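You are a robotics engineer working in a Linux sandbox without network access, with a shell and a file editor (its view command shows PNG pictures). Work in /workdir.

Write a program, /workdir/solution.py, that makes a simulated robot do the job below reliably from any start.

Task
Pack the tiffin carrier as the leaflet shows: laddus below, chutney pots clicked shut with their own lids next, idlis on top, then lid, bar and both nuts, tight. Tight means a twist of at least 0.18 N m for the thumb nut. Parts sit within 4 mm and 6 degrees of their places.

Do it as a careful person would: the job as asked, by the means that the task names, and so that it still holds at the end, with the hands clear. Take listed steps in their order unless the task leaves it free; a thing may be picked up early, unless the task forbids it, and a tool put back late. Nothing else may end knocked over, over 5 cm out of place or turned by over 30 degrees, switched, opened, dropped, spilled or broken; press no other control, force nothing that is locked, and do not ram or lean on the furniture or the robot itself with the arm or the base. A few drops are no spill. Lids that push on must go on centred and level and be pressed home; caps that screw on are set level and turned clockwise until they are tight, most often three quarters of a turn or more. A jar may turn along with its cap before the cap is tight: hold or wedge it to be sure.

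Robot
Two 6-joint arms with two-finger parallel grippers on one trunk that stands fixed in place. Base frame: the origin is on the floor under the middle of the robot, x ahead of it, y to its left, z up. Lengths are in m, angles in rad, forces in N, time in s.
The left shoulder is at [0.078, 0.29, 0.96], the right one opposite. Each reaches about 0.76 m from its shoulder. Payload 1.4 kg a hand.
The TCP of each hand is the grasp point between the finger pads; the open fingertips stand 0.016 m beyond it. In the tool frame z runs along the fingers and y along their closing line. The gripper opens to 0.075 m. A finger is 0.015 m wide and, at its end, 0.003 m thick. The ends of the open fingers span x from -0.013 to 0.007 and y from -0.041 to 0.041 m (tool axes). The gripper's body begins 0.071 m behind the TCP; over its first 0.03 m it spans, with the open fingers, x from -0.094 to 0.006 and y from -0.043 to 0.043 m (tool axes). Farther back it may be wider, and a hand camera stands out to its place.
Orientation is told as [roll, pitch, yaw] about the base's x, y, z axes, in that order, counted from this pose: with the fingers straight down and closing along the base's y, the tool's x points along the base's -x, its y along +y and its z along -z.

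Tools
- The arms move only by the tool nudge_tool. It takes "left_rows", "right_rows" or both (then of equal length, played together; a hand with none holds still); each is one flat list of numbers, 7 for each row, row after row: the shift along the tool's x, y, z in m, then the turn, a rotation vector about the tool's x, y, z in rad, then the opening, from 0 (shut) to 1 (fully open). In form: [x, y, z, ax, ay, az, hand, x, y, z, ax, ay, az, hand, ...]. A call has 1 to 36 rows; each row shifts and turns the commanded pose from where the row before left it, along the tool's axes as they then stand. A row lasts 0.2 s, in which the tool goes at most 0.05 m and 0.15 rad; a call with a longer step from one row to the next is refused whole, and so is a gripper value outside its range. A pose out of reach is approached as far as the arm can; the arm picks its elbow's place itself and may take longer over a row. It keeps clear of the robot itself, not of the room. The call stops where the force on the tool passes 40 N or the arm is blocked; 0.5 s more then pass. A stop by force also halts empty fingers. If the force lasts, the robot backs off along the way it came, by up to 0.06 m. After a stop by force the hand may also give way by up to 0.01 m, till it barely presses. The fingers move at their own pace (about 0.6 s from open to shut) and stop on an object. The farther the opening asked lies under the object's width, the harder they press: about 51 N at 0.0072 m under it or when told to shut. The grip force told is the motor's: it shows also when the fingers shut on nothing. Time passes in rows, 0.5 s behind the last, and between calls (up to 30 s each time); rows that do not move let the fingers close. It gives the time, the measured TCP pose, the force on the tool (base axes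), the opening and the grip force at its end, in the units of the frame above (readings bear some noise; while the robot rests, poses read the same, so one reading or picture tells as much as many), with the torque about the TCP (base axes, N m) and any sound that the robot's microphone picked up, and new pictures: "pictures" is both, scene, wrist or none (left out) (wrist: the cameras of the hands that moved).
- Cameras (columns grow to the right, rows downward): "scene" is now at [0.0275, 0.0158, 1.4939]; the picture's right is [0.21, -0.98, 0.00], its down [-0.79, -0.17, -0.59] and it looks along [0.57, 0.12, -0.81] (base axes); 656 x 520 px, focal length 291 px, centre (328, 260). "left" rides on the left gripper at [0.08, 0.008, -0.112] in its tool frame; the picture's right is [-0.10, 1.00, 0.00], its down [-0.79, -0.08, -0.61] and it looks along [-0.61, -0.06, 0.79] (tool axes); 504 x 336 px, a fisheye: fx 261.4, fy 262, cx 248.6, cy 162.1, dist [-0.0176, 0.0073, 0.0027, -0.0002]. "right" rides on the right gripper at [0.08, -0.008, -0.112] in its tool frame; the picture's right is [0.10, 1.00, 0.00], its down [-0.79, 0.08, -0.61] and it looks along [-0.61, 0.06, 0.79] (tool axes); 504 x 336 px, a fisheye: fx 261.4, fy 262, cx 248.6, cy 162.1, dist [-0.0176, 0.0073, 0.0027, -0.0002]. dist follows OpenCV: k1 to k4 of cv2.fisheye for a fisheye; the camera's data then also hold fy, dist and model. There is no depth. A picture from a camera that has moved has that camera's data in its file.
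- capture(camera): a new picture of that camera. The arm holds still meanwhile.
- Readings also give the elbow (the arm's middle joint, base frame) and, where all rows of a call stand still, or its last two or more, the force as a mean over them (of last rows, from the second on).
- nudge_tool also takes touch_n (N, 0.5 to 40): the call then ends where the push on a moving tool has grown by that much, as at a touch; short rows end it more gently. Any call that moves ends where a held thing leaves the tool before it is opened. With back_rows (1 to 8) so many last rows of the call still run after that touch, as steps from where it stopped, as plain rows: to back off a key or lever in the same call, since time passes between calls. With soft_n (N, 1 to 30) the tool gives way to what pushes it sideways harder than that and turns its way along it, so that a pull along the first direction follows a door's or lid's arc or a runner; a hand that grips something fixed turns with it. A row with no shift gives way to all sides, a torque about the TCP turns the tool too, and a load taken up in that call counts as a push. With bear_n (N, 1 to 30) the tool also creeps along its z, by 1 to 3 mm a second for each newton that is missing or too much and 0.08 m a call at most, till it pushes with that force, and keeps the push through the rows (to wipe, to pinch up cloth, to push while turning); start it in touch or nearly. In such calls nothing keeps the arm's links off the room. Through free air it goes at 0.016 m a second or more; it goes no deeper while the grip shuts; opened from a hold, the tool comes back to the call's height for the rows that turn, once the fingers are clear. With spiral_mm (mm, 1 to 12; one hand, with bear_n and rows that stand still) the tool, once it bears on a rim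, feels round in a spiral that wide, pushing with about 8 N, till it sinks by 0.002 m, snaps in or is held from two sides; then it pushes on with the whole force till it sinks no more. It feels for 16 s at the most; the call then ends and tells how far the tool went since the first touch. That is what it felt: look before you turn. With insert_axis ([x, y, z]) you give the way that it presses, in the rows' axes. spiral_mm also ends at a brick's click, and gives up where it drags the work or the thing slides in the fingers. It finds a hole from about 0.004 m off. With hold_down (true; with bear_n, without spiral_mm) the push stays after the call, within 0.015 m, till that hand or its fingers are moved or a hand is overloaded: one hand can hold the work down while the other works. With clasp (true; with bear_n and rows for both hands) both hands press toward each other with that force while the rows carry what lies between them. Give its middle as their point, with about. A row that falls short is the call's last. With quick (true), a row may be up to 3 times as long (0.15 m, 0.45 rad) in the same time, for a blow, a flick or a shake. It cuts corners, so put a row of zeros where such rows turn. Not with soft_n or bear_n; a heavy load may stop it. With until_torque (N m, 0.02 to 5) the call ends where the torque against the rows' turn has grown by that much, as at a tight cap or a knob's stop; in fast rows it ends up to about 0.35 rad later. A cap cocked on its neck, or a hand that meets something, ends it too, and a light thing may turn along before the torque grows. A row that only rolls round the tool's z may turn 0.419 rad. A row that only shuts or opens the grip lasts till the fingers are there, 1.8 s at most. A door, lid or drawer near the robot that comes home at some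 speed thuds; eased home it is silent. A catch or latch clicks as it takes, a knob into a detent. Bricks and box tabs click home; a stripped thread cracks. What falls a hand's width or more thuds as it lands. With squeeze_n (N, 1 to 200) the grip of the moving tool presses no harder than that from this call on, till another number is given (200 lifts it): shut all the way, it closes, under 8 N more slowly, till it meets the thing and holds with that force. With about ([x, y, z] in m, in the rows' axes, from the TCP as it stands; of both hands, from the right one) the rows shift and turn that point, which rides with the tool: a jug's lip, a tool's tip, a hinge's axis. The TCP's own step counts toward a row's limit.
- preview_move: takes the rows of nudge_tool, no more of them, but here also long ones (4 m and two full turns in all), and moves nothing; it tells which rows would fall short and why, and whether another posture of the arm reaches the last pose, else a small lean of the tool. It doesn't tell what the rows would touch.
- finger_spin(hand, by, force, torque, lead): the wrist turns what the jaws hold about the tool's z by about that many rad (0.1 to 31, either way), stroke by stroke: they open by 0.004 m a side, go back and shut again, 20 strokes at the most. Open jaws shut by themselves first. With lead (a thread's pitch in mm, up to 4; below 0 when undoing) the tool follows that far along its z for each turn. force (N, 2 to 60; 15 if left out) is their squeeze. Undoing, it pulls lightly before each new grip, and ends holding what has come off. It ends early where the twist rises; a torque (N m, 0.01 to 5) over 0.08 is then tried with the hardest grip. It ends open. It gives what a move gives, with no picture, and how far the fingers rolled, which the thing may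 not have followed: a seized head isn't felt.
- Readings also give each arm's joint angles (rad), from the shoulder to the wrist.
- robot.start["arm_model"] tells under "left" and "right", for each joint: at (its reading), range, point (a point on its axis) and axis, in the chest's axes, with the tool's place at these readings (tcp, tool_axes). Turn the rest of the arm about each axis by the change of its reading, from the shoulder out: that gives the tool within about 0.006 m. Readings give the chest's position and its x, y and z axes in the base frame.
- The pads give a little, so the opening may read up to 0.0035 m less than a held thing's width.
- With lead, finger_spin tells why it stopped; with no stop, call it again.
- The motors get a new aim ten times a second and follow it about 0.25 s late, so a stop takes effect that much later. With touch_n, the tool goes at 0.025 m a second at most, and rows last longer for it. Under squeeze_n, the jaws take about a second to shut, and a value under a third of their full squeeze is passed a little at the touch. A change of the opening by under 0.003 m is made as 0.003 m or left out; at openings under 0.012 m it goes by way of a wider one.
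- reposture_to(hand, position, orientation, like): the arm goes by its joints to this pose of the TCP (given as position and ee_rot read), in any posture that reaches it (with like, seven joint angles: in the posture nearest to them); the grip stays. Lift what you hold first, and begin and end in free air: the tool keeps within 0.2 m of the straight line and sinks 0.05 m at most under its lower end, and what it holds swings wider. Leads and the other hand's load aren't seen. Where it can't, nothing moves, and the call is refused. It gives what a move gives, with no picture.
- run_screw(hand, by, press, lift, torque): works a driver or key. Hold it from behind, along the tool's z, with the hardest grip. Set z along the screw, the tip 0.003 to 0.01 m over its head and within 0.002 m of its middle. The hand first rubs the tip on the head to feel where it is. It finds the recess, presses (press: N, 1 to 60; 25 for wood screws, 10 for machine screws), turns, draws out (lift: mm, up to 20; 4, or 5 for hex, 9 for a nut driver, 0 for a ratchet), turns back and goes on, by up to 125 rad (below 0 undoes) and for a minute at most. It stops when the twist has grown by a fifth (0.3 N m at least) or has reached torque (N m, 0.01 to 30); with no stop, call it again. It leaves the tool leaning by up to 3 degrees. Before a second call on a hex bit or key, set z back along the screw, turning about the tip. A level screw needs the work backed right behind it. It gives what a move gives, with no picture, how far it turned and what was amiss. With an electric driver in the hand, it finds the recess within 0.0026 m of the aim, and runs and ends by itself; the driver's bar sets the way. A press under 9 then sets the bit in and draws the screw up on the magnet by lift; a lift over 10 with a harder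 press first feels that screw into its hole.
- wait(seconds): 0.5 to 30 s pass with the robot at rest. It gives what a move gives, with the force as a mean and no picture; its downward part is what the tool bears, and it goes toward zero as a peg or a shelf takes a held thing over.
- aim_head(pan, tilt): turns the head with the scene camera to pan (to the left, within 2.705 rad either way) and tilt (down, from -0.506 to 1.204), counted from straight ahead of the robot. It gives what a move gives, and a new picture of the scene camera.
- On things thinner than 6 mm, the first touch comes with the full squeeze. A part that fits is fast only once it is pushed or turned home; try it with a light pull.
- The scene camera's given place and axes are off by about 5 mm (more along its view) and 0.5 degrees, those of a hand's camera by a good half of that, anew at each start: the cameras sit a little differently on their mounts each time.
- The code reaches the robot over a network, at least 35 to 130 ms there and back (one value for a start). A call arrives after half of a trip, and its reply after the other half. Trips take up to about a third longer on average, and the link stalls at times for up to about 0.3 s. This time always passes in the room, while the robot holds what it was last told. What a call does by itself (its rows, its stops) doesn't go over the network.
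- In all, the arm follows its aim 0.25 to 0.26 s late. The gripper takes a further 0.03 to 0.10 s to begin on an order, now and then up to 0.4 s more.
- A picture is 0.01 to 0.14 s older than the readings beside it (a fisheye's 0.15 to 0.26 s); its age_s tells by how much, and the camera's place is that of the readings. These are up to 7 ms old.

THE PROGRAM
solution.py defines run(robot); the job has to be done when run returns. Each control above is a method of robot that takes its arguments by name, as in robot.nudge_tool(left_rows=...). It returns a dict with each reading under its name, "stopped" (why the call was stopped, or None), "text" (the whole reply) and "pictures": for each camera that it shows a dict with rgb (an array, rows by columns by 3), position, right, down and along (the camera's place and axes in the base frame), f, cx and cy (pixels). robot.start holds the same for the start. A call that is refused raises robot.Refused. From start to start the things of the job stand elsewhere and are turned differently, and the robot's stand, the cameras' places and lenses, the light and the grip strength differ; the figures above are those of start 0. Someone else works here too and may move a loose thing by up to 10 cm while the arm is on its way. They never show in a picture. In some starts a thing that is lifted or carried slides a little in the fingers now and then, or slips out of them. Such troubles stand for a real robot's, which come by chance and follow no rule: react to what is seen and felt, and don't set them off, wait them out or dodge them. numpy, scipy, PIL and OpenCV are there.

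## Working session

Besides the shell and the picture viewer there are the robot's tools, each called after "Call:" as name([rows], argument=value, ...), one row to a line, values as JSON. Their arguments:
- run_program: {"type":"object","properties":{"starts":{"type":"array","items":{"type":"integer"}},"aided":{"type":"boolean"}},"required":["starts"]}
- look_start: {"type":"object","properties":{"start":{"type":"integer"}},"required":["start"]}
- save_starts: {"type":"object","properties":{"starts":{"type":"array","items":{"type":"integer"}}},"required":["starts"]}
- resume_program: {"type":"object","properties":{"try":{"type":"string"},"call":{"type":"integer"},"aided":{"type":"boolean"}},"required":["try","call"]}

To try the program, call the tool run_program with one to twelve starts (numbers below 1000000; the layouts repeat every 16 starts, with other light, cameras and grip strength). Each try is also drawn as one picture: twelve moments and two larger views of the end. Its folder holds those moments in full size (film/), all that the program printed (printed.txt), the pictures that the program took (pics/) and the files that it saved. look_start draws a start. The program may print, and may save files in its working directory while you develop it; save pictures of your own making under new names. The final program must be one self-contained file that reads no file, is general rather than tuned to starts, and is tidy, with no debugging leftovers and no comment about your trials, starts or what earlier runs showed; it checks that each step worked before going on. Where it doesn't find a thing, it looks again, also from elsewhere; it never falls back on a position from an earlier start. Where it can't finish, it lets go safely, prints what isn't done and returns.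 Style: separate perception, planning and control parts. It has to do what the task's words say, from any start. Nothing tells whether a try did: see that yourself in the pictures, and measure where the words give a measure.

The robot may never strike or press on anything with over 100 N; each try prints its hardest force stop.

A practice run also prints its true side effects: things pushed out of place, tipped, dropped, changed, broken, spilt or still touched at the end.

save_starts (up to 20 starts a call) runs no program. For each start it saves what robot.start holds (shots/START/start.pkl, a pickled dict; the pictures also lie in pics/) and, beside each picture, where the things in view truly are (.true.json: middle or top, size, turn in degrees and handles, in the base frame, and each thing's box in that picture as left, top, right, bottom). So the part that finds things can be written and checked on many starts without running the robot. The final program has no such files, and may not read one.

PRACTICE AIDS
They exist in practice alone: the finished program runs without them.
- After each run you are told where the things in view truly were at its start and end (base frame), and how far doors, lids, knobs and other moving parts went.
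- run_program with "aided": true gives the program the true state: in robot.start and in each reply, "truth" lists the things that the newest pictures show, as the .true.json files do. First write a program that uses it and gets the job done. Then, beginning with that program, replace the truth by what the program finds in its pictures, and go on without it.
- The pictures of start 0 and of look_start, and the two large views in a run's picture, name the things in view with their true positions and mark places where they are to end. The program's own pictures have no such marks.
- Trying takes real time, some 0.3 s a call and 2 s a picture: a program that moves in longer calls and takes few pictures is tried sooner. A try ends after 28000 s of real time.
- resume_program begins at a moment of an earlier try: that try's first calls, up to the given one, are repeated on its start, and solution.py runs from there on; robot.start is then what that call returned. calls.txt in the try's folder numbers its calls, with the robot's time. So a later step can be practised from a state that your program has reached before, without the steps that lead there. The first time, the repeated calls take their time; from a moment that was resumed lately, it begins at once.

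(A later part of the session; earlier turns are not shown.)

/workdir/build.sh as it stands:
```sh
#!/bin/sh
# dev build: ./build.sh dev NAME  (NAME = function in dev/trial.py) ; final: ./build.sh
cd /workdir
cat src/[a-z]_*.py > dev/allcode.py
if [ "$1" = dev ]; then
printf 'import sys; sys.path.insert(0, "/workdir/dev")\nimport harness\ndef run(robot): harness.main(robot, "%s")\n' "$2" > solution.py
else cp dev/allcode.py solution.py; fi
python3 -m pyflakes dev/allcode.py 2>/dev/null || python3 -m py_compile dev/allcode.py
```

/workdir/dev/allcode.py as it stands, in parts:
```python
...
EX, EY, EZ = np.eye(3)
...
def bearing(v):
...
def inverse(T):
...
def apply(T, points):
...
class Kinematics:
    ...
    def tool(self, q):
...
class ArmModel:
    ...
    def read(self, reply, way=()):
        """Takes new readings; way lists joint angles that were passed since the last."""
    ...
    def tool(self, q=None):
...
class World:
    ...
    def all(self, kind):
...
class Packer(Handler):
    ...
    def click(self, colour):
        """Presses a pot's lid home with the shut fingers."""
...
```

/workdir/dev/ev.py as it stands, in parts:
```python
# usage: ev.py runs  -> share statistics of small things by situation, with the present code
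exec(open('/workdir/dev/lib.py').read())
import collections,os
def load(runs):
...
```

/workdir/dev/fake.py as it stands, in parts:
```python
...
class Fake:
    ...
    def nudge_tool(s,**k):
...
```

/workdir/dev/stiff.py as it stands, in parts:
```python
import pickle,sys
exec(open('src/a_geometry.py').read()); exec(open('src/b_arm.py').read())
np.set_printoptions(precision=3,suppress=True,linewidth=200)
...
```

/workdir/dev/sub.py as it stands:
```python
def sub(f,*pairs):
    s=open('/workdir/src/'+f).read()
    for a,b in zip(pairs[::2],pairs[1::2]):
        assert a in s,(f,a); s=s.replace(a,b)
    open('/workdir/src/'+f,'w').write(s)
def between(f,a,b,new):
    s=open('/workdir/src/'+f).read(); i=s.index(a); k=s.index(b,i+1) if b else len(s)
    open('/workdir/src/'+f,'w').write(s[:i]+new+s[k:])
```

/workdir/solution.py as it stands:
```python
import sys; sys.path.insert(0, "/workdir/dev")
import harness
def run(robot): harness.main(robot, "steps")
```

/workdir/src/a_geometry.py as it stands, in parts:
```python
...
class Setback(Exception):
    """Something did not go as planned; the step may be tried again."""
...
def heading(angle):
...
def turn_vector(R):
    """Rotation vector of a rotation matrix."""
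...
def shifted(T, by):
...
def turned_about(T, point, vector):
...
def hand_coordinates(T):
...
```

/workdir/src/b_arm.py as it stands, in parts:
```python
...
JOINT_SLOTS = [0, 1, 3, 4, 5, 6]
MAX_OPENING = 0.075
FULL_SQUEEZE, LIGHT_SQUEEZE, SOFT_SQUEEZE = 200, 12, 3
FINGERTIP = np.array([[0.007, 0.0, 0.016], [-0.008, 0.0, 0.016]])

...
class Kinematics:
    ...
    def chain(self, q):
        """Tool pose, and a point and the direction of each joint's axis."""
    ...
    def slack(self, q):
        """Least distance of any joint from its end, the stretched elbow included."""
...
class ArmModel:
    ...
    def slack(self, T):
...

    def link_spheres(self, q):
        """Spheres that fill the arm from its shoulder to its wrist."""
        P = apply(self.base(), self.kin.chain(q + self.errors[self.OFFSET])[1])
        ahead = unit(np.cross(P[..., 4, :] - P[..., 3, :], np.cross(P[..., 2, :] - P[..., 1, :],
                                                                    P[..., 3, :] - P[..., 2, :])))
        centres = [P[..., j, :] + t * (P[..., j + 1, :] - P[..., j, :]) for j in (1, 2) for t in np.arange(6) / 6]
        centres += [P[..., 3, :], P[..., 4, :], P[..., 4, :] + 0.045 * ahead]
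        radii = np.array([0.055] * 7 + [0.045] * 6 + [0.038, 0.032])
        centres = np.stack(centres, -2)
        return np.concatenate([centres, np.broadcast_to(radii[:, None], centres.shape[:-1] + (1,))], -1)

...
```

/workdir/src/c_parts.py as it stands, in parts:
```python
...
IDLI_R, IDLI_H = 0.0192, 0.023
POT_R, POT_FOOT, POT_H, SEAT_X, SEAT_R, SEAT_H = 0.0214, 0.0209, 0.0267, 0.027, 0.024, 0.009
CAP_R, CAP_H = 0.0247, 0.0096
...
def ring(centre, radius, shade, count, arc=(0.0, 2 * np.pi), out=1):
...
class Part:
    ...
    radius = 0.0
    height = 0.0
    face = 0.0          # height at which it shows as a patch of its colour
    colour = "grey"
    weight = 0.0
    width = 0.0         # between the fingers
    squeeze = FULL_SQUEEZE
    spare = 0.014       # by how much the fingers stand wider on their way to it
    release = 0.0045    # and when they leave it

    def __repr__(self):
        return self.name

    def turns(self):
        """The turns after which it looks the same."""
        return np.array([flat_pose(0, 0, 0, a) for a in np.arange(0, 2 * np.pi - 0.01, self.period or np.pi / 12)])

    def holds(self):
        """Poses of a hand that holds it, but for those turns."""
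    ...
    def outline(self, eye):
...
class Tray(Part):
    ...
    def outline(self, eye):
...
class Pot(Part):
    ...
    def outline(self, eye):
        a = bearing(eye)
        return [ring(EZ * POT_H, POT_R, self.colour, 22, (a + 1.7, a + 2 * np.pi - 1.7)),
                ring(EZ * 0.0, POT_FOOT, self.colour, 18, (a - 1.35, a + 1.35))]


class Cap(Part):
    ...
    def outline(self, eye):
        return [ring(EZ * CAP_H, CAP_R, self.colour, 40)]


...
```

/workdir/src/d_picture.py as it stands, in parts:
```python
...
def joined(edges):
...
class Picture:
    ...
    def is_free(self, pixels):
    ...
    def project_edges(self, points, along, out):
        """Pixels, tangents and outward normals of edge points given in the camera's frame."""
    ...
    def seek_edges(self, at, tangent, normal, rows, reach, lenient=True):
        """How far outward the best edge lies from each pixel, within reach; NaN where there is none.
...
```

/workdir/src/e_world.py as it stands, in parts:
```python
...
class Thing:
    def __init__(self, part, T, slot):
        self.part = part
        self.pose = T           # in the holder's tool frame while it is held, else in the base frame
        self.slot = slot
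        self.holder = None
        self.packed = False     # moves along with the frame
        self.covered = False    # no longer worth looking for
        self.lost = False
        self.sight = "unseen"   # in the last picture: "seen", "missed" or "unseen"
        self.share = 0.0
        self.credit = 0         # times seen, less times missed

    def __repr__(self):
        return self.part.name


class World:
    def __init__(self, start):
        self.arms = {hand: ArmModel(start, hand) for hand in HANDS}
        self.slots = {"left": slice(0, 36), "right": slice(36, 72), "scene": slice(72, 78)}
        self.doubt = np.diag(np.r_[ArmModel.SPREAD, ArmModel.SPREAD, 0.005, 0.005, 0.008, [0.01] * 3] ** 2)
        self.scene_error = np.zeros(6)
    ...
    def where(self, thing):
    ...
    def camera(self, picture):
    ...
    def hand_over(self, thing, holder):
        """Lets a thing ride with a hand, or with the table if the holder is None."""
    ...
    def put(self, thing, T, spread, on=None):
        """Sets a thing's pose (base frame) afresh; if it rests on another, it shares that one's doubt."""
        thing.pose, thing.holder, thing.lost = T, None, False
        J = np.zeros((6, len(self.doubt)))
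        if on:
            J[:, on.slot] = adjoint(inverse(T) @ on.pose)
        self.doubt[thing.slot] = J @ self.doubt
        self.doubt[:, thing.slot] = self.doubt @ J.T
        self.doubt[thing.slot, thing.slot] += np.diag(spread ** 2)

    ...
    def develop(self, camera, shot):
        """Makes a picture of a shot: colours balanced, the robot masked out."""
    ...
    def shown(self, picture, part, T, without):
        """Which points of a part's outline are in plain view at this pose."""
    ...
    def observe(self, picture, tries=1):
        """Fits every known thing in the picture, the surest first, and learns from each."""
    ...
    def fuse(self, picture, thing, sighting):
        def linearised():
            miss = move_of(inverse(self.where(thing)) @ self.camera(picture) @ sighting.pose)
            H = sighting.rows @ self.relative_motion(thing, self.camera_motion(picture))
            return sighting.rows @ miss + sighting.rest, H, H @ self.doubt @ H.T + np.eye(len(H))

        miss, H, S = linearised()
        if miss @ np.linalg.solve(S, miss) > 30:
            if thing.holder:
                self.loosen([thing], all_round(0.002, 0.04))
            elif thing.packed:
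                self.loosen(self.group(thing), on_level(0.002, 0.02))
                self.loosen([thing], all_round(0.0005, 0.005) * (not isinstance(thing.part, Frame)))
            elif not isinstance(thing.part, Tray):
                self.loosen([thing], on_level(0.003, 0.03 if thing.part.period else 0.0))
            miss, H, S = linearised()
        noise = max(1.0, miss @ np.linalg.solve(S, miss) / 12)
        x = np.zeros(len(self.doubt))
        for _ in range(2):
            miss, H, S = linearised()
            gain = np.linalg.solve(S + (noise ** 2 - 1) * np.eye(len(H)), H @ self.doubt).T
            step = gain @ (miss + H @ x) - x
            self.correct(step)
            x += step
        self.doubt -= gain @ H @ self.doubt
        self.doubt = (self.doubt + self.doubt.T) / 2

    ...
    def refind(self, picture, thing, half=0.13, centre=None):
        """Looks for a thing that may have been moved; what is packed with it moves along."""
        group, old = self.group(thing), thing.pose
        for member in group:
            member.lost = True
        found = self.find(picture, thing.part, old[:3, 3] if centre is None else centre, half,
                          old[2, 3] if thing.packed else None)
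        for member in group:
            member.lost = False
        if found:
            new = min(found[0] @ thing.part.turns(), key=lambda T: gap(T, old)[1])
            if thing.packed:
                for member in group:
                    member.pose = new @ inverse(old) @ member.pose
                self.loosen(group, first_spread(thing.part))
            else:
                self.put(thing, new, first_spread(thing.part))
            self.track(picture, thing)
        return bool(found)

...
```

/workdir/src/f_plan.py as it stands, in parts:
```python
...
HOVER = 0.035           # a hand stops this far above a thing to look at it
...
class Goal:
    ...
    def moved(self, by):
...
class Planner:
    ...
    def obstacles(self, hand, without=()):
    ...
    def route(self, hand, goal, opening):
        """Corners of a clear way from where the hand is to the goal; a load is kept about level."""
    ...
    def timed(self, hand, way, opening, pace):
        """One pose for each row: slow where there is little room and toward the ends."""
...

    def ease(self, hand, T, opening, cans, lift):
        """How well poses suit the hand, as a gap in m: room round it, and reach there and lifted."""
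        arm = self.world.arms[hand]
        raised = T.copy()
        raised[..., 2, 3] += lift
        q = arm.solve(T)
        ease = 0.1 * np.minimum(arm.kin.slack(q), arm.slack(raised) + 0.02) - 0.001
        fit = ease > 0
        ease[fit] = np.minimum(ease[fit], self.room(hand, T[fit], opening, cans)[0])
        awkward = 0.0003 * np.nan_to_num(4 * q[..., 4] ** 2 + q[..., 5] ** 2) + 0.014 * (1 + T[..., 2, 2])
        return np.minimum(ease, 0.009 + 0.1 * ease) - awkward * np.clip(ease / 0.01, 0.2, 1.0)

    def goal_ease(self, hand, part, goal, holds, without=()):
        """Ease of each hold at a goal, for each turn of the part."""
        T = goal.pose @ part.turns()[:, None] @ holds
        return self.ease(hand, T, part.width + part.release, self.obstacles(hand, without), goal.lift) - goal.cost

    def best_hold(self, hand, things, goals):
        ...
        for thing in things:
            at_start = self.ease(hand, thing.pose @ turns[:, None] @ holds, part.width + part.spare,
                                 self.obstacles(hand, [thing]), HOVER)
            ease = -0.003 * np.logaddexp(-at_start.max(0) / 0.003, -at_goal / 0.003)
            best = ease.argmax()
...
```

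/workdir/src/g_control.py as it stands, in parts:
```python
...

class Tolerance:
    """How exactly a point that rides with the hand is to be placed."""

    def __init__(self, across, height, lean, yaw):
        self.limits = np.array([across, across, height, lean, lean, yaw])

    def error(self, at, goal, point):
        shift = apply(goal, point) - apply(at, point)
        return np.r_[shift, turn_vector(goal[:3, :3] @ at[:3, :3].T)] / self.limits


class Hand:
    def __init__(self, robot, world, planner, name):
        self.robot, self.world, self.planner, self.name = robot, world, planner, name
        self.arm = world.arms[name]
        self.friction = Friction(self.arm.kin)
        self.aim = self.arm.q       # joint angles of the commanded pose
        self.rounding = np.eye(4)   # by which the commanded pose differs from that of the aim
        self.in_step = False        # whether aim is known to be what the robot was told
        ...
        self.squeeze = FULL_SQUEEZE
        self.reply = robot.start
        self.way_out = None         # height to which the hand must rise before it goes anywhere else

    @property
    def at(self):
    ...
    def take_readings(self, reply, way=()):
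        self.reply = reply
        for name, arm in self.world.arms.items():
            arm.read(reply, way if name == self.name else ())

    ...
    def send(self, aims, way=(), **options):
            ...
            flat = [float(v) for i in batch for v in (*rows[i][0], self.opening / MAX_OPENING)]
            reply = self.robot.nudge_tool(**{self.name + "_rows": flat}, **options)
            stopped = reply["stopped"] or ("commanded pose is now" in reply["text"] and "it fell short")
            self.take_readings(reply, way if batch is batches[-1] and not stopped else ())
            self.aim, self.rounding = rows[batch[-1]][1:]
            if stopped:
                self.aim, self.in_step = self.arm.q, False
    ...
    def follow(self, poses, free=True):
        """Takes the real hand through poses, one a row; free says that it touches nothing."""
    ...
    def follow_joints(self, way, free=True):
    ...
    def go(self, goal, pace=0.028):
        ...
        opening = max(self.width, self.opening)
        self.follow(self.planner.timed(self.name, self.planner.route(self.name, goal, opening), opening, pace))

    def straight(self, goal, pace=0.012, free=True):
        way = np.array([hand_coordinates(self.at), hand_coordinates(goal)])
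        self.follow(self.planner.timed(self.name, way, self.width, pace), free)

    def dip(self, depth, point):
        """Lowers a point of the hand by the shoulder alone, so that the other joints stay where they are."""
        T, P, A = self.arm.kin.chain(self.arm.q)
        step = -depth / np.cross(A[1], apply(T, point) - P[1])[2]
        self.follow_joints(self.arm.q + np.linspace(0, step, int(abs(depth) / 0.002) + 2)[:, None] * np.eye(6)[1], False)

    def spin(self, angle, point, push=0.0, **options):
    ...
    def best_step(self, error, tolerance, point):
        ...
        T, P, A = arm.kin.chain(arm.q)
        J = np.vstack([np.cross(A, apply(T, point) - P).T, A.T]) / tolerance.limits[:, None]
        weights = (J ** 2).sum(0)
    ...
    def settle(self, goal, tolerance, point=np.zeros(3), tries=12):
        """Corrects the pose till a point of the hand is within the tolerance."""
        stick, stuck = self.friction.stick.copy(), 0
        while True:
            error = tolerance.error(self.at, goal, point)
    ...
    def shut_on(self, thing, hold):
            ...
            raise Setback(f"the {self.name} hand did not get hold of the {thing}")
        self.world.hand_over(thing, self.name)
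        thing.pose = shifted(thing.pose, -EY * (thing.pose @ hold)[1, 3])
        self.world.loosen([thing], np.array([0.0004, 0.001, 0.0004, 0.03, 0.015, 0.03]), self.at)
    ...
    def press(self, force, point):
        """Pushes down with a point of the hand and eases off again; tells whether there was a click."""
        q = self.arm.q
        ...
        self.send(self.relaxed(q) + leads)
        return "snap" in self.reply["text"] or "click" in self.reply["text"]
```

```bash
cd /workdir && cat > /tmp/e.py <<'E'
import sys; sys.path.insert(0,'/workdir/dev')
from sub import *
sub('c_parts.py','''                ring(EZ * 0.0, POT_FOOT, self.colour, 18, (a - 1.35, a + 1.35))]''','''                ring(EZ * 0.0, POT_FOOT, self.colour, 18, (a - 1.35, a + 1.35)), ring(EZ * POT_H, POT_MOUTH, "dark", 24)]''',
'POT_R, POT_FOOT, POT_H, SEAT_X, SEAT_R, SEAT_H = 0.0214, 0.0209, 0.0267, 0.027, 0.024, 0.009','POT_R, POT_FOOT, POT_MOUTH, POT_H, SEAT_X, SEAT_R, SEAT_H = 0.0214, 0.0209, 0.0192, 0.0267, 0.027, 0.024, 0.009',
'''        return [ring(EZ * CAP_H, CAP_R, self.colour, 40)]''','''        a = bearing(eye)
        return [ring(EZ * CAP_H, CAP_R, self.colour, 28, (a + 1.2, a + 2 * np.pi - 1.2)),
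                ring(EZ * 0.0, CAP_R, self.colour, 18, (a - 1.3, a + 1.3))]''')
E
python /tmp/e.py && ./build.sh dev steps >/dev/null && python dev/rings.py "(Pot,Cap)" 017_start2 017_start3 017_start7 017_start8 && python dev/ev.py "(Pot,Cap)" 017_start2 017_start3 017_start4 017_start5 017_start7 017_start8
```

```text
017_start2 red pot lid    8 xy [ 0.  -0.1] z,r [ 9.4 24.8 -0.9 24.9] 0.24
017_start2 green pot      7 xy [0.3 0.1] z,r [26.6 21.5 -0.4 20.8 26.6 19.8] 0.24
017_start2 green pot lid  4 xy [0.1 0.6] z,r [ 9.4 24.9 -1.7 24.6] 0.22
017_start2 red pot        2 xy [ 0.2 -0.3] z,r [27.1 21.3  0.7 21.  27.3 20.4] 0.12
017_start3 red pot lid    12 xy [ 0.1 -0.2] z,r [ 9.7 24.7 -0.8 24.7] 0.17
017_start3 green pot lid  9 xy [ 0.1 -0.2] z,r [ 9.8 24.6 -0.8 24.7] 0.28
017_start3 green pot      4 xy [0.2 0.2] z,r [26.8 21.3  0.1 21.  26.2 19.8] 0.22
017_start3 red pot        5 xy [ 0.5 -0.2] z,r [27.1 21.1  0.4 21.2 26.2 20. ] 0.27
017_start7 green pot lid  9 xy [ 0.  -0.2] z,r [10.2 24.4 -0.7 24.6] 0.24
017_start7 red pot        6 xy [0.1 0. ] z,r [27.6 20.8  0.6 21.  26.2 20. ] 0.26
017_start7 red pot lid    13 xy [-0.1 -0.1] z,r [ 9.9 24.5 -0.1 25. ] 0.21
017_start7 green pot      4 xy [-0.1 -0. ] z,r [27.2 21.2  0.1 20.8 26.2 20. ] 0.18
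017_start8 red pot lid    13 xy [-0.2 -0.5] z,r [10.1 24.6 -0.4 24.9] 0.26
017_start8 green pot lid  6 xy [-0.3 -0. ] z,r [10.1 24.7 -0.9 24.4] 0.39
017_start8 red pot        4 xy [0.3 0.1] z,r [27.1 21.3 -0.2 20.9 26.4 20.1] 0.20
017_start8 green pot      4 xy [ 0.3 -0. ] z,r [26.3 21.8  0.2 20.9 26.5 19.8] 0.24
green pot      held-hi  n 12 share 0.58 missed 0.00 seen 0.92 shift 0.4 max 0.8 []
green pot      held-lo  n  7 share 0.69 missed 0.00 seen 1.00 shift 0.7 max 1.0 []
green pot      loose    n 15 share 0.69 missed 0.07 seen 0.93 shift 0.1 max 0.3 [('4', 250)]
green pot      packed   n 24 share 0.40 missed 0.04 seen 0.46 shift 0.4 max 1.3 [('7', 251)]
green pot lid  held-hi  n 12 share 0.89 missed 0.00 seen 1.00 shift 0.9 max 2.2 []
green pot lid  held-lo  n  6 share 0.98 missed 0.00 seen 1.00 shift 0.5 max 0.8 []
green pot lid  loose    n 29 share 0.94 missed 0.00 seen 0.97 shift 0.0 max 0.1 []
green pot lid  packed   n 48 share 0.79 missed 0.00 seen 0.96 shift 0.8 max 4.1 []
red pot        held-hi  n 12 share 0.73 missed 0.00 seen 1.00 shift 0.4 max 1.9 []
red pot        held-lo  n  6 share 0.66 missed 0.00 seen 1.00 shift 0.5 max 0.7 []
red pot        loose    n 12 share 0.66 missed 0.00 seen 1.00 shift 0.1 max 0.1 []
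red pot        packed   n 44 share 0.67 missed 0.00 seen 0.80 shift 0.5 max 1.6 []
red pot lid    held-hi  n 12 share 0.95 missed 0.00 seen 1.00 shift 0.3 max 0.6 []
red pot lid    held-lo  n  6 share 0.99 missed 0.00 seen 1.00 shift 0.5 max 0.7 []
red pot lid    loose    n 50 share 0.95 missed 0.00 seen 1.00 shift 0.0 max 0.5 []
red pot lid    packed   n 18 share 0.87 missed 0.00 seen 1.00 shift 0.9 max 1.9 []
```

```bash
cd /workdir && sed -i 's/0.0214, 0.0209, 0.0192, 0.0267/0.0214, 0.0209, 0.0199, 0.0267/' src/c_parts.py && ./build.sh dev steps >/dev/null && python dev/ev.py "(Pot,)" 017_start2 017_start3 017_start4 017_start5 017_start7 017_start8; python dev/tz.py 5 36 295 "green pot lid" 017_start2:273:275:278:288:298 017_start3:330:332:334:341:353
```

```text
green pot      held-hi  n 12 share 0.69 missed 0.00 seen 1.00 shift 0.3 max 0.5 []
green pot      held-lo  n  7 share 0.80 missed 0.00 seen 1.00 shift 0.7 max 0.9 []
green pot      loose    n 15 share 0.81 missed 0.07 seen 0.93 shift 0.1 max 0.3 [('4', 250)]
green pot      packed   n 24 share 0.47 missed 0.00 seen 0.58 shift 0.5 max 2.1 []
red pot        held-hi  n 12 share 0.76 missed 0.00 seen 0.92 shift 0.3 max 0.5 []
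red pot        held-lo  n  6 share 0.78 missed 0.00 seen 1.00 shift 0.4 max 0.6 []
red pot        loose    n 12 share 0.79 missed 0.00 seen 1.00 shift 0.1 max 0.1 []
red pot        packed   n 44 share 0.78 missed 0.02 seen 0.82 shift 0.4 max 1.4 [('5', 325)]
```

View /workdir/dev/v.png

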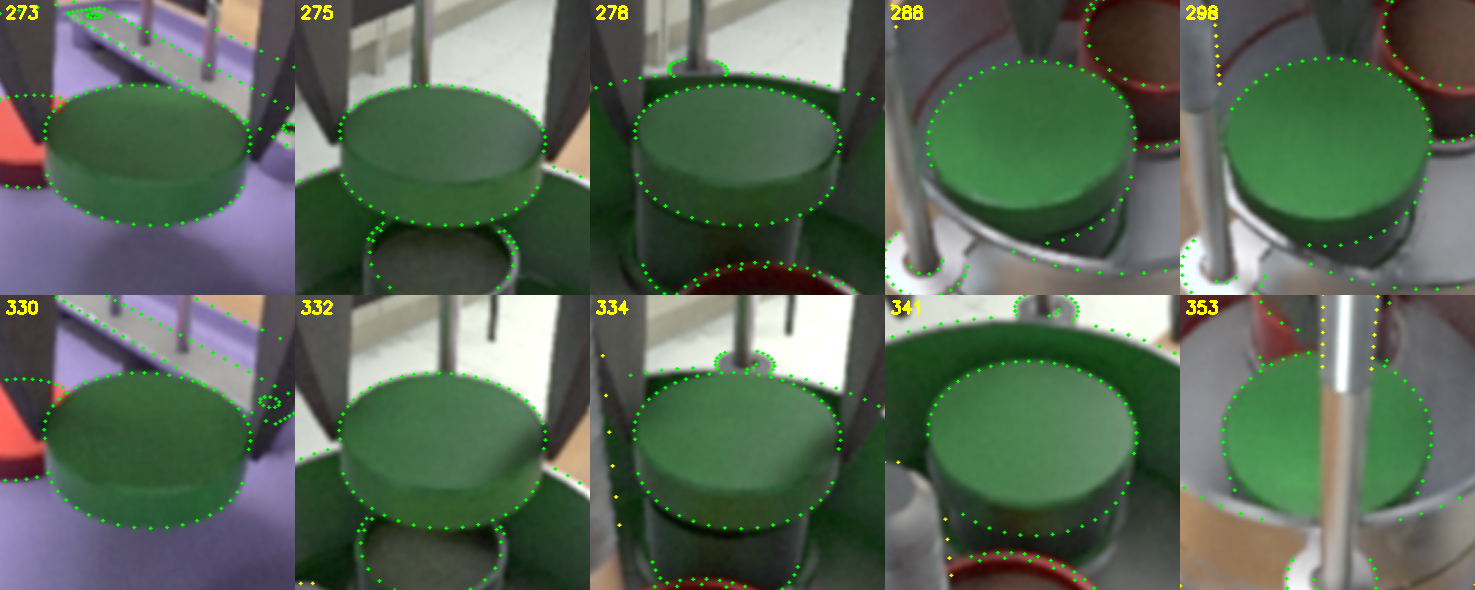

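```bash
cd /workdir && cat > /tmp/e.py <<'E'
import sys; sys.path.insert(0,'/workdir/dev')
from sub import *
sub('c_parts.py','''        return [ring(EZ * POT_H, POT_R, self.colour, 22, (a + 1.7, a + 2 * np.pi - 1.7)),
                ring(EZ * 0.0, POT_FOOT, self.colour, 18, (a - 1.35, a + 1.35)), ring(EZ * POT_H, POT_MOUTH, "dark", 24)]''',
'''        return [ring(EZ * POT_H, POT_R, self.colour, 24, (a + 1.3, a + 2 * np.pi - 1.3)),
                ring(EZ * POT_H, POT_MOUTH, "dark", 20, (a - 1.9, a + 1.9)),
                ring(EZ * 0.0, POT_FOOT, self.colour, 10, (a - 1.35, a + 1.35))]''')
E
python /tmp/e.py && ./build.sh dev steps >/dev/null && python dev/ev.py "(Pot,)" 017_start2 017_start3 017_start4 017_start5 017_start7 017_start8; cat > /tmp/t.py <<'E'
exec(open('/workdir/dev/ev.py').read().split("if __name__")[0])
# per-ring residuals of packed pots
st=collections.defaultdict(list)
for run,n,cam,shot,w,T in load(['017_start%d'%i for i in (2,3,4,5,7,8)]):
    w=pickle.loads(w); tool=w.arms[cam].tool()[:3,3]
    ts=[t for t in w.all(Pot) if not t.covered and np.linalg.norm(w.where(t)[:3,3]-tool)<.1]
    if not ts: continue
    p=w.develop(cam,shot); w.observe(p,2)
    for t in ts:
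        T=inverse(w.camera(p))@w.where(t); sh=w.shown(p,t.part,w.where(t),[t])
        if sh.sum()<15: continue
        E=t.part.outline(inverse(T)[:3,3]); gi=np.concatenate([np.full(len(e[0]),i) for i,e in enumerate(E)])[sh]
        X,D,O,rows=(a[sh] for a in joined(E)); at,ta,no=p.project_edges(apply(T,X),D@T[:3,:3].T,O@T[:3,:3].T); off=p.seek_edges(at,ta,no,rows,2.5)
        for g in range(len(E)): st[t.part.name,t.packed,g]+=list(off[(gi==g)&p.is_free(at)])
for k,v in sorted(st.items()): v=np.array(v); print(k,len(v),'found %.2f'%(~np.isnan(v)).mean(),np.nanpercentile(v,[15,50,85]))
E
python /tmp/t.py
```

```text
green pot      held-hi  n 12 share 0.77 missed 0.00 seen 1.00 shift 0.3 max 0.5 []
green pot      held-lo  n  7 share 0.83 missed 0.00 seen 1.00 shift 0.7 max 0.9 []
green pot      loose    n 15 share 0.80 missed 0.07 seen 0.93 shift 0.1 max 0.3 [('4', 250)]
green pot      packed   n 24 share 0.49 missed 0.00 seen 0.62 shift 0.5 max 1.4 []
red pot        held-hi  n 12 share 0.77 missed 0.00 seen 1.00 shift 0.2 max 0.5 []
red pot        held-lo  n  6 share 0.84 missed 0.00 seen 1.00 shift 0.5 max 0.7 []
red pot        loose    n 12 share 0.80 missed 0.00 seen 1.00 shift 0.1 max 0.1 []
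red pot        packed   n 44 share 0.82 missed 0.00 seen 0.95 shift 0.4 max 1.5 []
('green pot', False, 0) 583 found 0.96 [-0.33  0.04  0.33]
('green pot', False, 1) 480 found 0.71 [-0.19  0.08  0.83]
('green pot', False, 2) 260 found 0.95 [-0.53 -0.17  0.13]
('green pot', True, 0) 269 found 0.99 [-1.01  0.07  0.34]
('green pot', True, 1) 291 found 0.67 [-0.68 -0.06  0.52]
('green pot', True, 2) 23 found 0.96 [0.3  1.43 2.49]
('red pot', False, 0) 505 found 1.00 [-0.24  0.12  0.47]
('red pot', False, 1) 401 found 0.75 [0.12 0.43 1.88]
('red pot', False, 2) 229 found 0.97 [-0.33 -0.02  0.28]
('red pot', True, 0) 638 found 0.98 [-0.02  0.18  0.4 ]
('red pot', True, 1) 494 found 0.90 [-0.27  0.06  0.97]
('red pot', True, 2) 28 found 1.00 [0.25 1.02 2.17]
```

```bash
cd /workdir && cat > /tmp/e.py <<'E'
import sys; sys.path.insert(0,'/workdir/dev')
from sub import *
sub('c_parts.py','''        return [ring(EZ * POT_H, POT_R, self.colour, 24, (a + 1.3, a + 2 * np.pi - 1.3)),
                ring(EZ * POT_H, POT_MOUTH, "dark", 20, (a - 1.9, a + 1.9)),
                ring(EZ * 0.0, POT_FOOT, self.colour, 10, (a - 1.35, a + 1.35))]''',
'''        return [ring(EZ * POT_H, POT_R, self.colour, 32, (a + 1.1, a + 2 * np.pi - 1.1)),
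                ring(EZ * 0.0, POT_FOOT, self.colour, 12, (a - 1.35, a + 1.35))]''',
'POT_R, POT_FOOT, POT_MOUTH, POT_H, SEAT_X, SEAT_R, SEAT_H = 0.0214, 0.0209, 0.0199, 0.0267','POT_R, POT_FOOT, POT_H, SEAT_X, SEAT_R, SEAT_H = 0.0214, 0.0209, 0.0267')
E
python /tmp/e.py && ./build.sh dev steps >/dev/null && python dev/ev.py "(Pot,)" 017_start2 017_start3 017_start4 017_start5 017_start7 017_start8; python /tmp/t.py;  grep -h "cap\|settle" /dev/null; cat src/a_geometry.py | grep -E "^def |^[A-Z_]+ =|^class " | tr '\n' ';' | cut -c1-1500
```

```text
green pot      held-hi  n 12 share 0.87 missed 0.00 seen 0.67 shift 0.1 max 0.2 []
green pot      held-lo  n  7 share 0.99 missed 0.00 seen 1.00 shift 0.3 max 0.7 []
green pot      loose    n 15 share 0.90 missed 0.07 seen 0.93 shift 0.1 max 0.2 [('4', 250)]
green pot      packed   n 24 share 0.63 missed 0.00 seen 0.75 shift 0.7 max 1.8 []
red pot        held-hi  n 12 share 0.90 missed 0.00 seen 0.50 shift 0.1 max 0.2 []
red pot        held-lo  n  6 share 1.00 missed 0.00 seen 1.00 shift 0.4 max 0.6 []
red pot        loose    n 12 share 0.96 missed 0.00 seen 1.00 shift 0.1 max 0.1 []
red pot        packed   n 44 share 0.90 missed 0.00 seen 0.80 shift 0.3 max 1.6 []
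('green pot', False, 0) 750 found 0.96 [-0.36  0.04  0.36]
('green pot', False, 1) 312 found 0.95 [-0.48 -0.15  0.12]
('green pot', True, 0) 384 found 1.00 [-0.92  0.12  0.47]
('green pot', True, 1) 20 found 0.95 [-0.18  1.51  2.25]
('red pot', False, 0) 644 found 1.00 [-0.21  0.12  0.53]
('red pot', False, 1) 272 found 0.96 [-0.3  -0.07  0.22]
('red pot', True, 0) 812 found 0.99 [-0.01  0.22  0.47]
('red pot', True, 1) 30 found 1.00 [-0.36  0.79  1.96]
class Setback(Exception):;class Stopped(Setback):;FINGERS_DOWN = np.diag([-1.0, 1.0, -1.0]);def unit(v):;def wrap(angle, period=2 * np.pi):;def heading(angle):;def bearing(v):;def skew(v):;def turn(vector):;def turn_vector(R):;def orthonormal(M):;def pose(R=None, p=None):;def flat_pose(x, y, z, yaw=0.0):;def inverse(T):;def apply(T, points):;def shifted(T, by):;def yaw_of(T):;def lean_of(T):;def small_move(x):;def move_of(T):;def adjoint(T):;def blend(A, B, t):;def gap(A, B):;def turned_about(T, point, vector):;def about(axis, angles):;def hand_pose(c):;def hand_coordinates(T):;def grid(*axes):;
```

```bash
cd /workdir
cat > /tmp/e.py <<'E'
import sys; sys.path.insert(0,'/workdir/dev')
from sub import *
sub('b_arm.py','''    def link_spheres(self, q):''','''    def within_reach(self, T):
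        """A pose, leaned outward about the fingertips as far as the wrist needs to get there."""
        tips = apply(T, FINGERTIP.mean(0))
        axis, leans = heading(bearing(tips - self.kin.shoulder) - np.pi / 2), np.arange(0, 0.2, 0.01)
        leaned = np.array([turned_about(T, tips, axis * lean) for lean in leans])
        return leaned[np.argmax(np.minimum(self.slack(leaned), LEAST_SLACK) - 0.2 * leans)]

    def link_spheres(self, q):''',
'MAX_OPENING = 0.075\n','MAX_OPENING = 0.075\nLEAST_SLACK = 0.035     # nearer to its end, a joint does not follow its aim\n')
sub('f_plan.py','''    def ease(self, hand, T, opening, cans, lift):
        """How well poses suit the hand, as a gap in m: room round it, and reach there and lifted."""''',
'''    def ease(self, hand, T, opening, cans, lift, lean=0.1):
        """How well poses suit the hand, as a gap in m: room round it, and reach there and lifted, where it may lean."""''',
'arm.slack(raised) + 0.02) - 0.001','arm.slack(raised) + 0.02 + lean) - 0.001',
'''        return self.ease(hand, T, part.width + part.release, self.obstacles(hand, without), goal.lift) - goal.cost''',
'''        cans, lean = self.obstacles(hand, without), 0.0 if part.hole is not None else 0.1
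        return self.ease(hand, T, part.width + part.release, cans, goal.lift, lean) - goal.cost''',
'''thing.pose @ turns[:, None] @ holds, part.width + part.spare,
                                 self.obstacles(hand, [thing]), HOVER)''','''thing.pose @ turns[:, None] @ holds, thing.opening, self.obstacles(hand, [thing]), HOVER)''')
sub('c_parts.py','''    release = 0.0045    # and when they leave it
''','''    release = 0.0045    # and when they leave it
    hole = None         # height at which it first meets the rods, if it goes on them
''')
sub('e_world.py','''        self.covered = False    # no longer worth looking for
''','''        self.done = False       # is where the leaflet wants it
        self.covered = False    # no longer worth looking for
        self.home = T           # where it last stood loose
''','''    def __repr__(self):
        return self.part.name

''','''    def __repr__(self):
        return self.part.name

    @property
    def opening(self):
        """Of the fingers on their way to it."""
        return self.part.width + (self.part.release + 0.002 if self.packed else self.part.spare)

''',
'''        """Looks for a thing that may have been moved; what is packed with it moves along."""
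        group, old = self.group(thing), thing.pose
''','''        """Looks for a thing that may have been moved; the carrier moves as a whole."""
        carrying, old = thing.packed and thing.part.period, thing.pose
        group = self.group(thing) if carrying else [thing]
''','old[2, 3] if thing.packed else None)','old[2, 3] if carrying else None)',
'''            if thing.packed:
                for member in group:
                    member.pose = new''','''            if carrying:
                for member in group:
                    member.pose = new''',
'''        thing.pose, thing.holder, thing.lost = T, None, False
''','''        thing.pose, thing.holder, thing.lost = T, None, False
        thing.packed, thing.done = bool(on) or isinstance(thing.part, Frame), False
''')
sub('a_geometry.py','class Stopped(Setback):','''class Missing(Setback):
    """A thing is not where it was thought to be."""

    def __init__(self, thing):
        super().__init__(f"the {thing} is not to be seen")
        self.thing = thing


class Stopped(Setback):''')
between('g_control.py','class Tolerance:','class Hand:','''class Tolerance:
    """How exactly a point that rides with the hand is to be placed."""

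    def __init__(self, across, height, lean, yaw, down=-EZ):
        self.limits = np.array([across, across, height, lean, lean, yaw])
        self.weights = np.diag(1 / self.limits)
        self.weights[:2, 2] = down[:2] / across

    def along(self, down):
        """The same, for a point that will go on down at a slant."""
        return Tolerance(*self.limits[[0, 2, 3, 5]], down)

    def error(self, at, goal, point):
        shift = apply(goal, point) - apply(at, point)
        return self.weights @ np.r_[shift, turn_vector(goal[:3, :3] @ at[:3, :3].T)]


''')
sub('g_control.py','''        J = np.vstack([np.cross(A, apply(T, point) - P).T, A.T]) / tolerance.limits[:, None]''','''        J = tolerance.weights @ np.vstack([np.cross(A, apply(T, point) - P).T, A.T])''',
'''        stick, stuck = self.friction.stick.copy(), 0
''','''        goal, stick, stuck = self.arm.within_reach(goal), self.friction.stick.copy(), 0
''',
'''        self.follow(self.planner.timed(self.name, self.planner.route(self.name, goal, opening), opening, pace))''',
'''        way = self.planner.route(self.name, self.arm.within_reach(goal), opening)
        self.follow(self.planner.timed(self.name, way, opening, pace))''',
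'hand_coordinates(self.at), hand_coordinates(goal)])','hand_coordinates(self.at), hand_coordinates(self.arm.within_reach(goal))])',
'''    def dip(self, depth, point):
        """Lowers a point of the hand by the shoulder alone, so that the other joints stay where they are."""
        T, P, A = self.arm.kin.chain(self.arm.q)
        step = -depth / np.cross(A[1], apply(T, point) - P[1])[2]
        self.follow_joints(self.arm.q + np.linspace(0, step, int(abs(depth) / 0.002) + 2)[:, None] * np.eye(6)[1], False)
''','''    def swing(self, point):
        """How a point of the hand moves with the shoulder's pitch."""
        T, P, A = self.arm.kin.chain(self.arm.q)
        return np.cross(A[1], apply(T, point) - P[1])

    def dip(self, depth, point):
        """Lowers a point of the hand by the shoulder alone, so that the other joints stay where they are."""
        steps = np.linspace(0, -depth / self.swing(point)[2], int(abs(depth) / 0.002) + 2)
        self.follow_joints(self.arm.q + steps[:, None] * np.eye(6)[1], False)

    def dip_through(self, goal, before, beyond, tolerance, point):
        """Takes exact aim a little above a pose, and dips through it."""
        down = -self.swing(point) / self.swing(point)[2]
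        self.settle(shifted(goal, -before * down), tolerance.along(down), point)
        self.dip((apply(self.at, point) - apply(goal, point))[2] + beyond, point)
''',
'''            reply = self.robot.nudge_tool(**{self.name + "_rows": flat}, **options)
''','''            try:
                reply = self.robot.nudge_tool(**{self.name + "_rows": flat}, **options)
            except self.robot.Refused as refusal:
                raise Setback(f"the {self.name} hand's move was refused: {refusal}")
''',
'''        self.reply = reply
        for name''','''        self.reply = reply
        self.clicked |= "snap" in reply["text"]
        for name''',
'''        self.reply = robot.start
''','''        self.reply = robot.start
        self.clicked = False        # whether a lid has been heard to snap shut
''',
'''        self.world.hand_over(thing, self.name)
        thing.pose = shifted''','''        thing.home = thing.home if thing.packed else thing.pose
        thing.packed = isinstance(thing.part, Frame)
        self.world.hand_over(thing, self.name)
        thing.pose = shifted''',
'''eases off again; tells whether there was a click."""''','''eases off again."""''',
'''        return "snap" in self.reply["text"] or "click" in self.reply["text"]''','')
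E
python /tmp/e.py; tail -c 200 src/g_control.py | cat -A | tail -4; sed -n 1,32p src/a_geometry.py; cat dev/sub.py
```

```text
        q = self.arm.q$
        leads = np.array([self.exert(q, -EZ * force * share, point) for share in (0.15, 0.3, 0.5, 0.7, 0.85, 1, 1, 1, 0.6, 0.3, 0)])$
        self.send(self.relaxed(q) + leads)$
$
import cv2
import numpy as np
from scipy import ndimage
from scipy.spatial.transform import Rotation


class Setback(Exception):
    """Something did not go as planned; the step may be tried again."""


class Missing(Setback):
    """A thing is not where it was thought to be."""

    def __init__(self, thing):
        super().__init__(f"the {thing} is not to be seen")
        self.thing = thing


class Stopped(Setback):
    """The robot ended a move early."""


# =====================================================================================
# Geometry helpers. A pose is a 4 x 4 matrix; lengths are in m, angles in rad.
# =====================================================================================

EX, EY, EZ = np.eye(3)
FINGERS_DOWN = np.diag([-1.0, 1.0, -1.0])


def unit(v):
    v = np.asarray(v, float)
def sub(f,*pairs):
    s=open('/workdir/src/'+f).read()
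    for a,b in zip(pairs[::2],pairs[1::2]):
        assert a in s,(f,a); s=s.replace(a,b)
    open('/workdir/src/'+f,'w').write(s)
def between(f,a,b,new):
    s=open('/workdir/src/'+f).read(); i=s.index(a); k=s.index(b,i+1) if b else len(s)
    open('/workdir/src/'+f,'w').write(s[:i]+new+s[k:])
```

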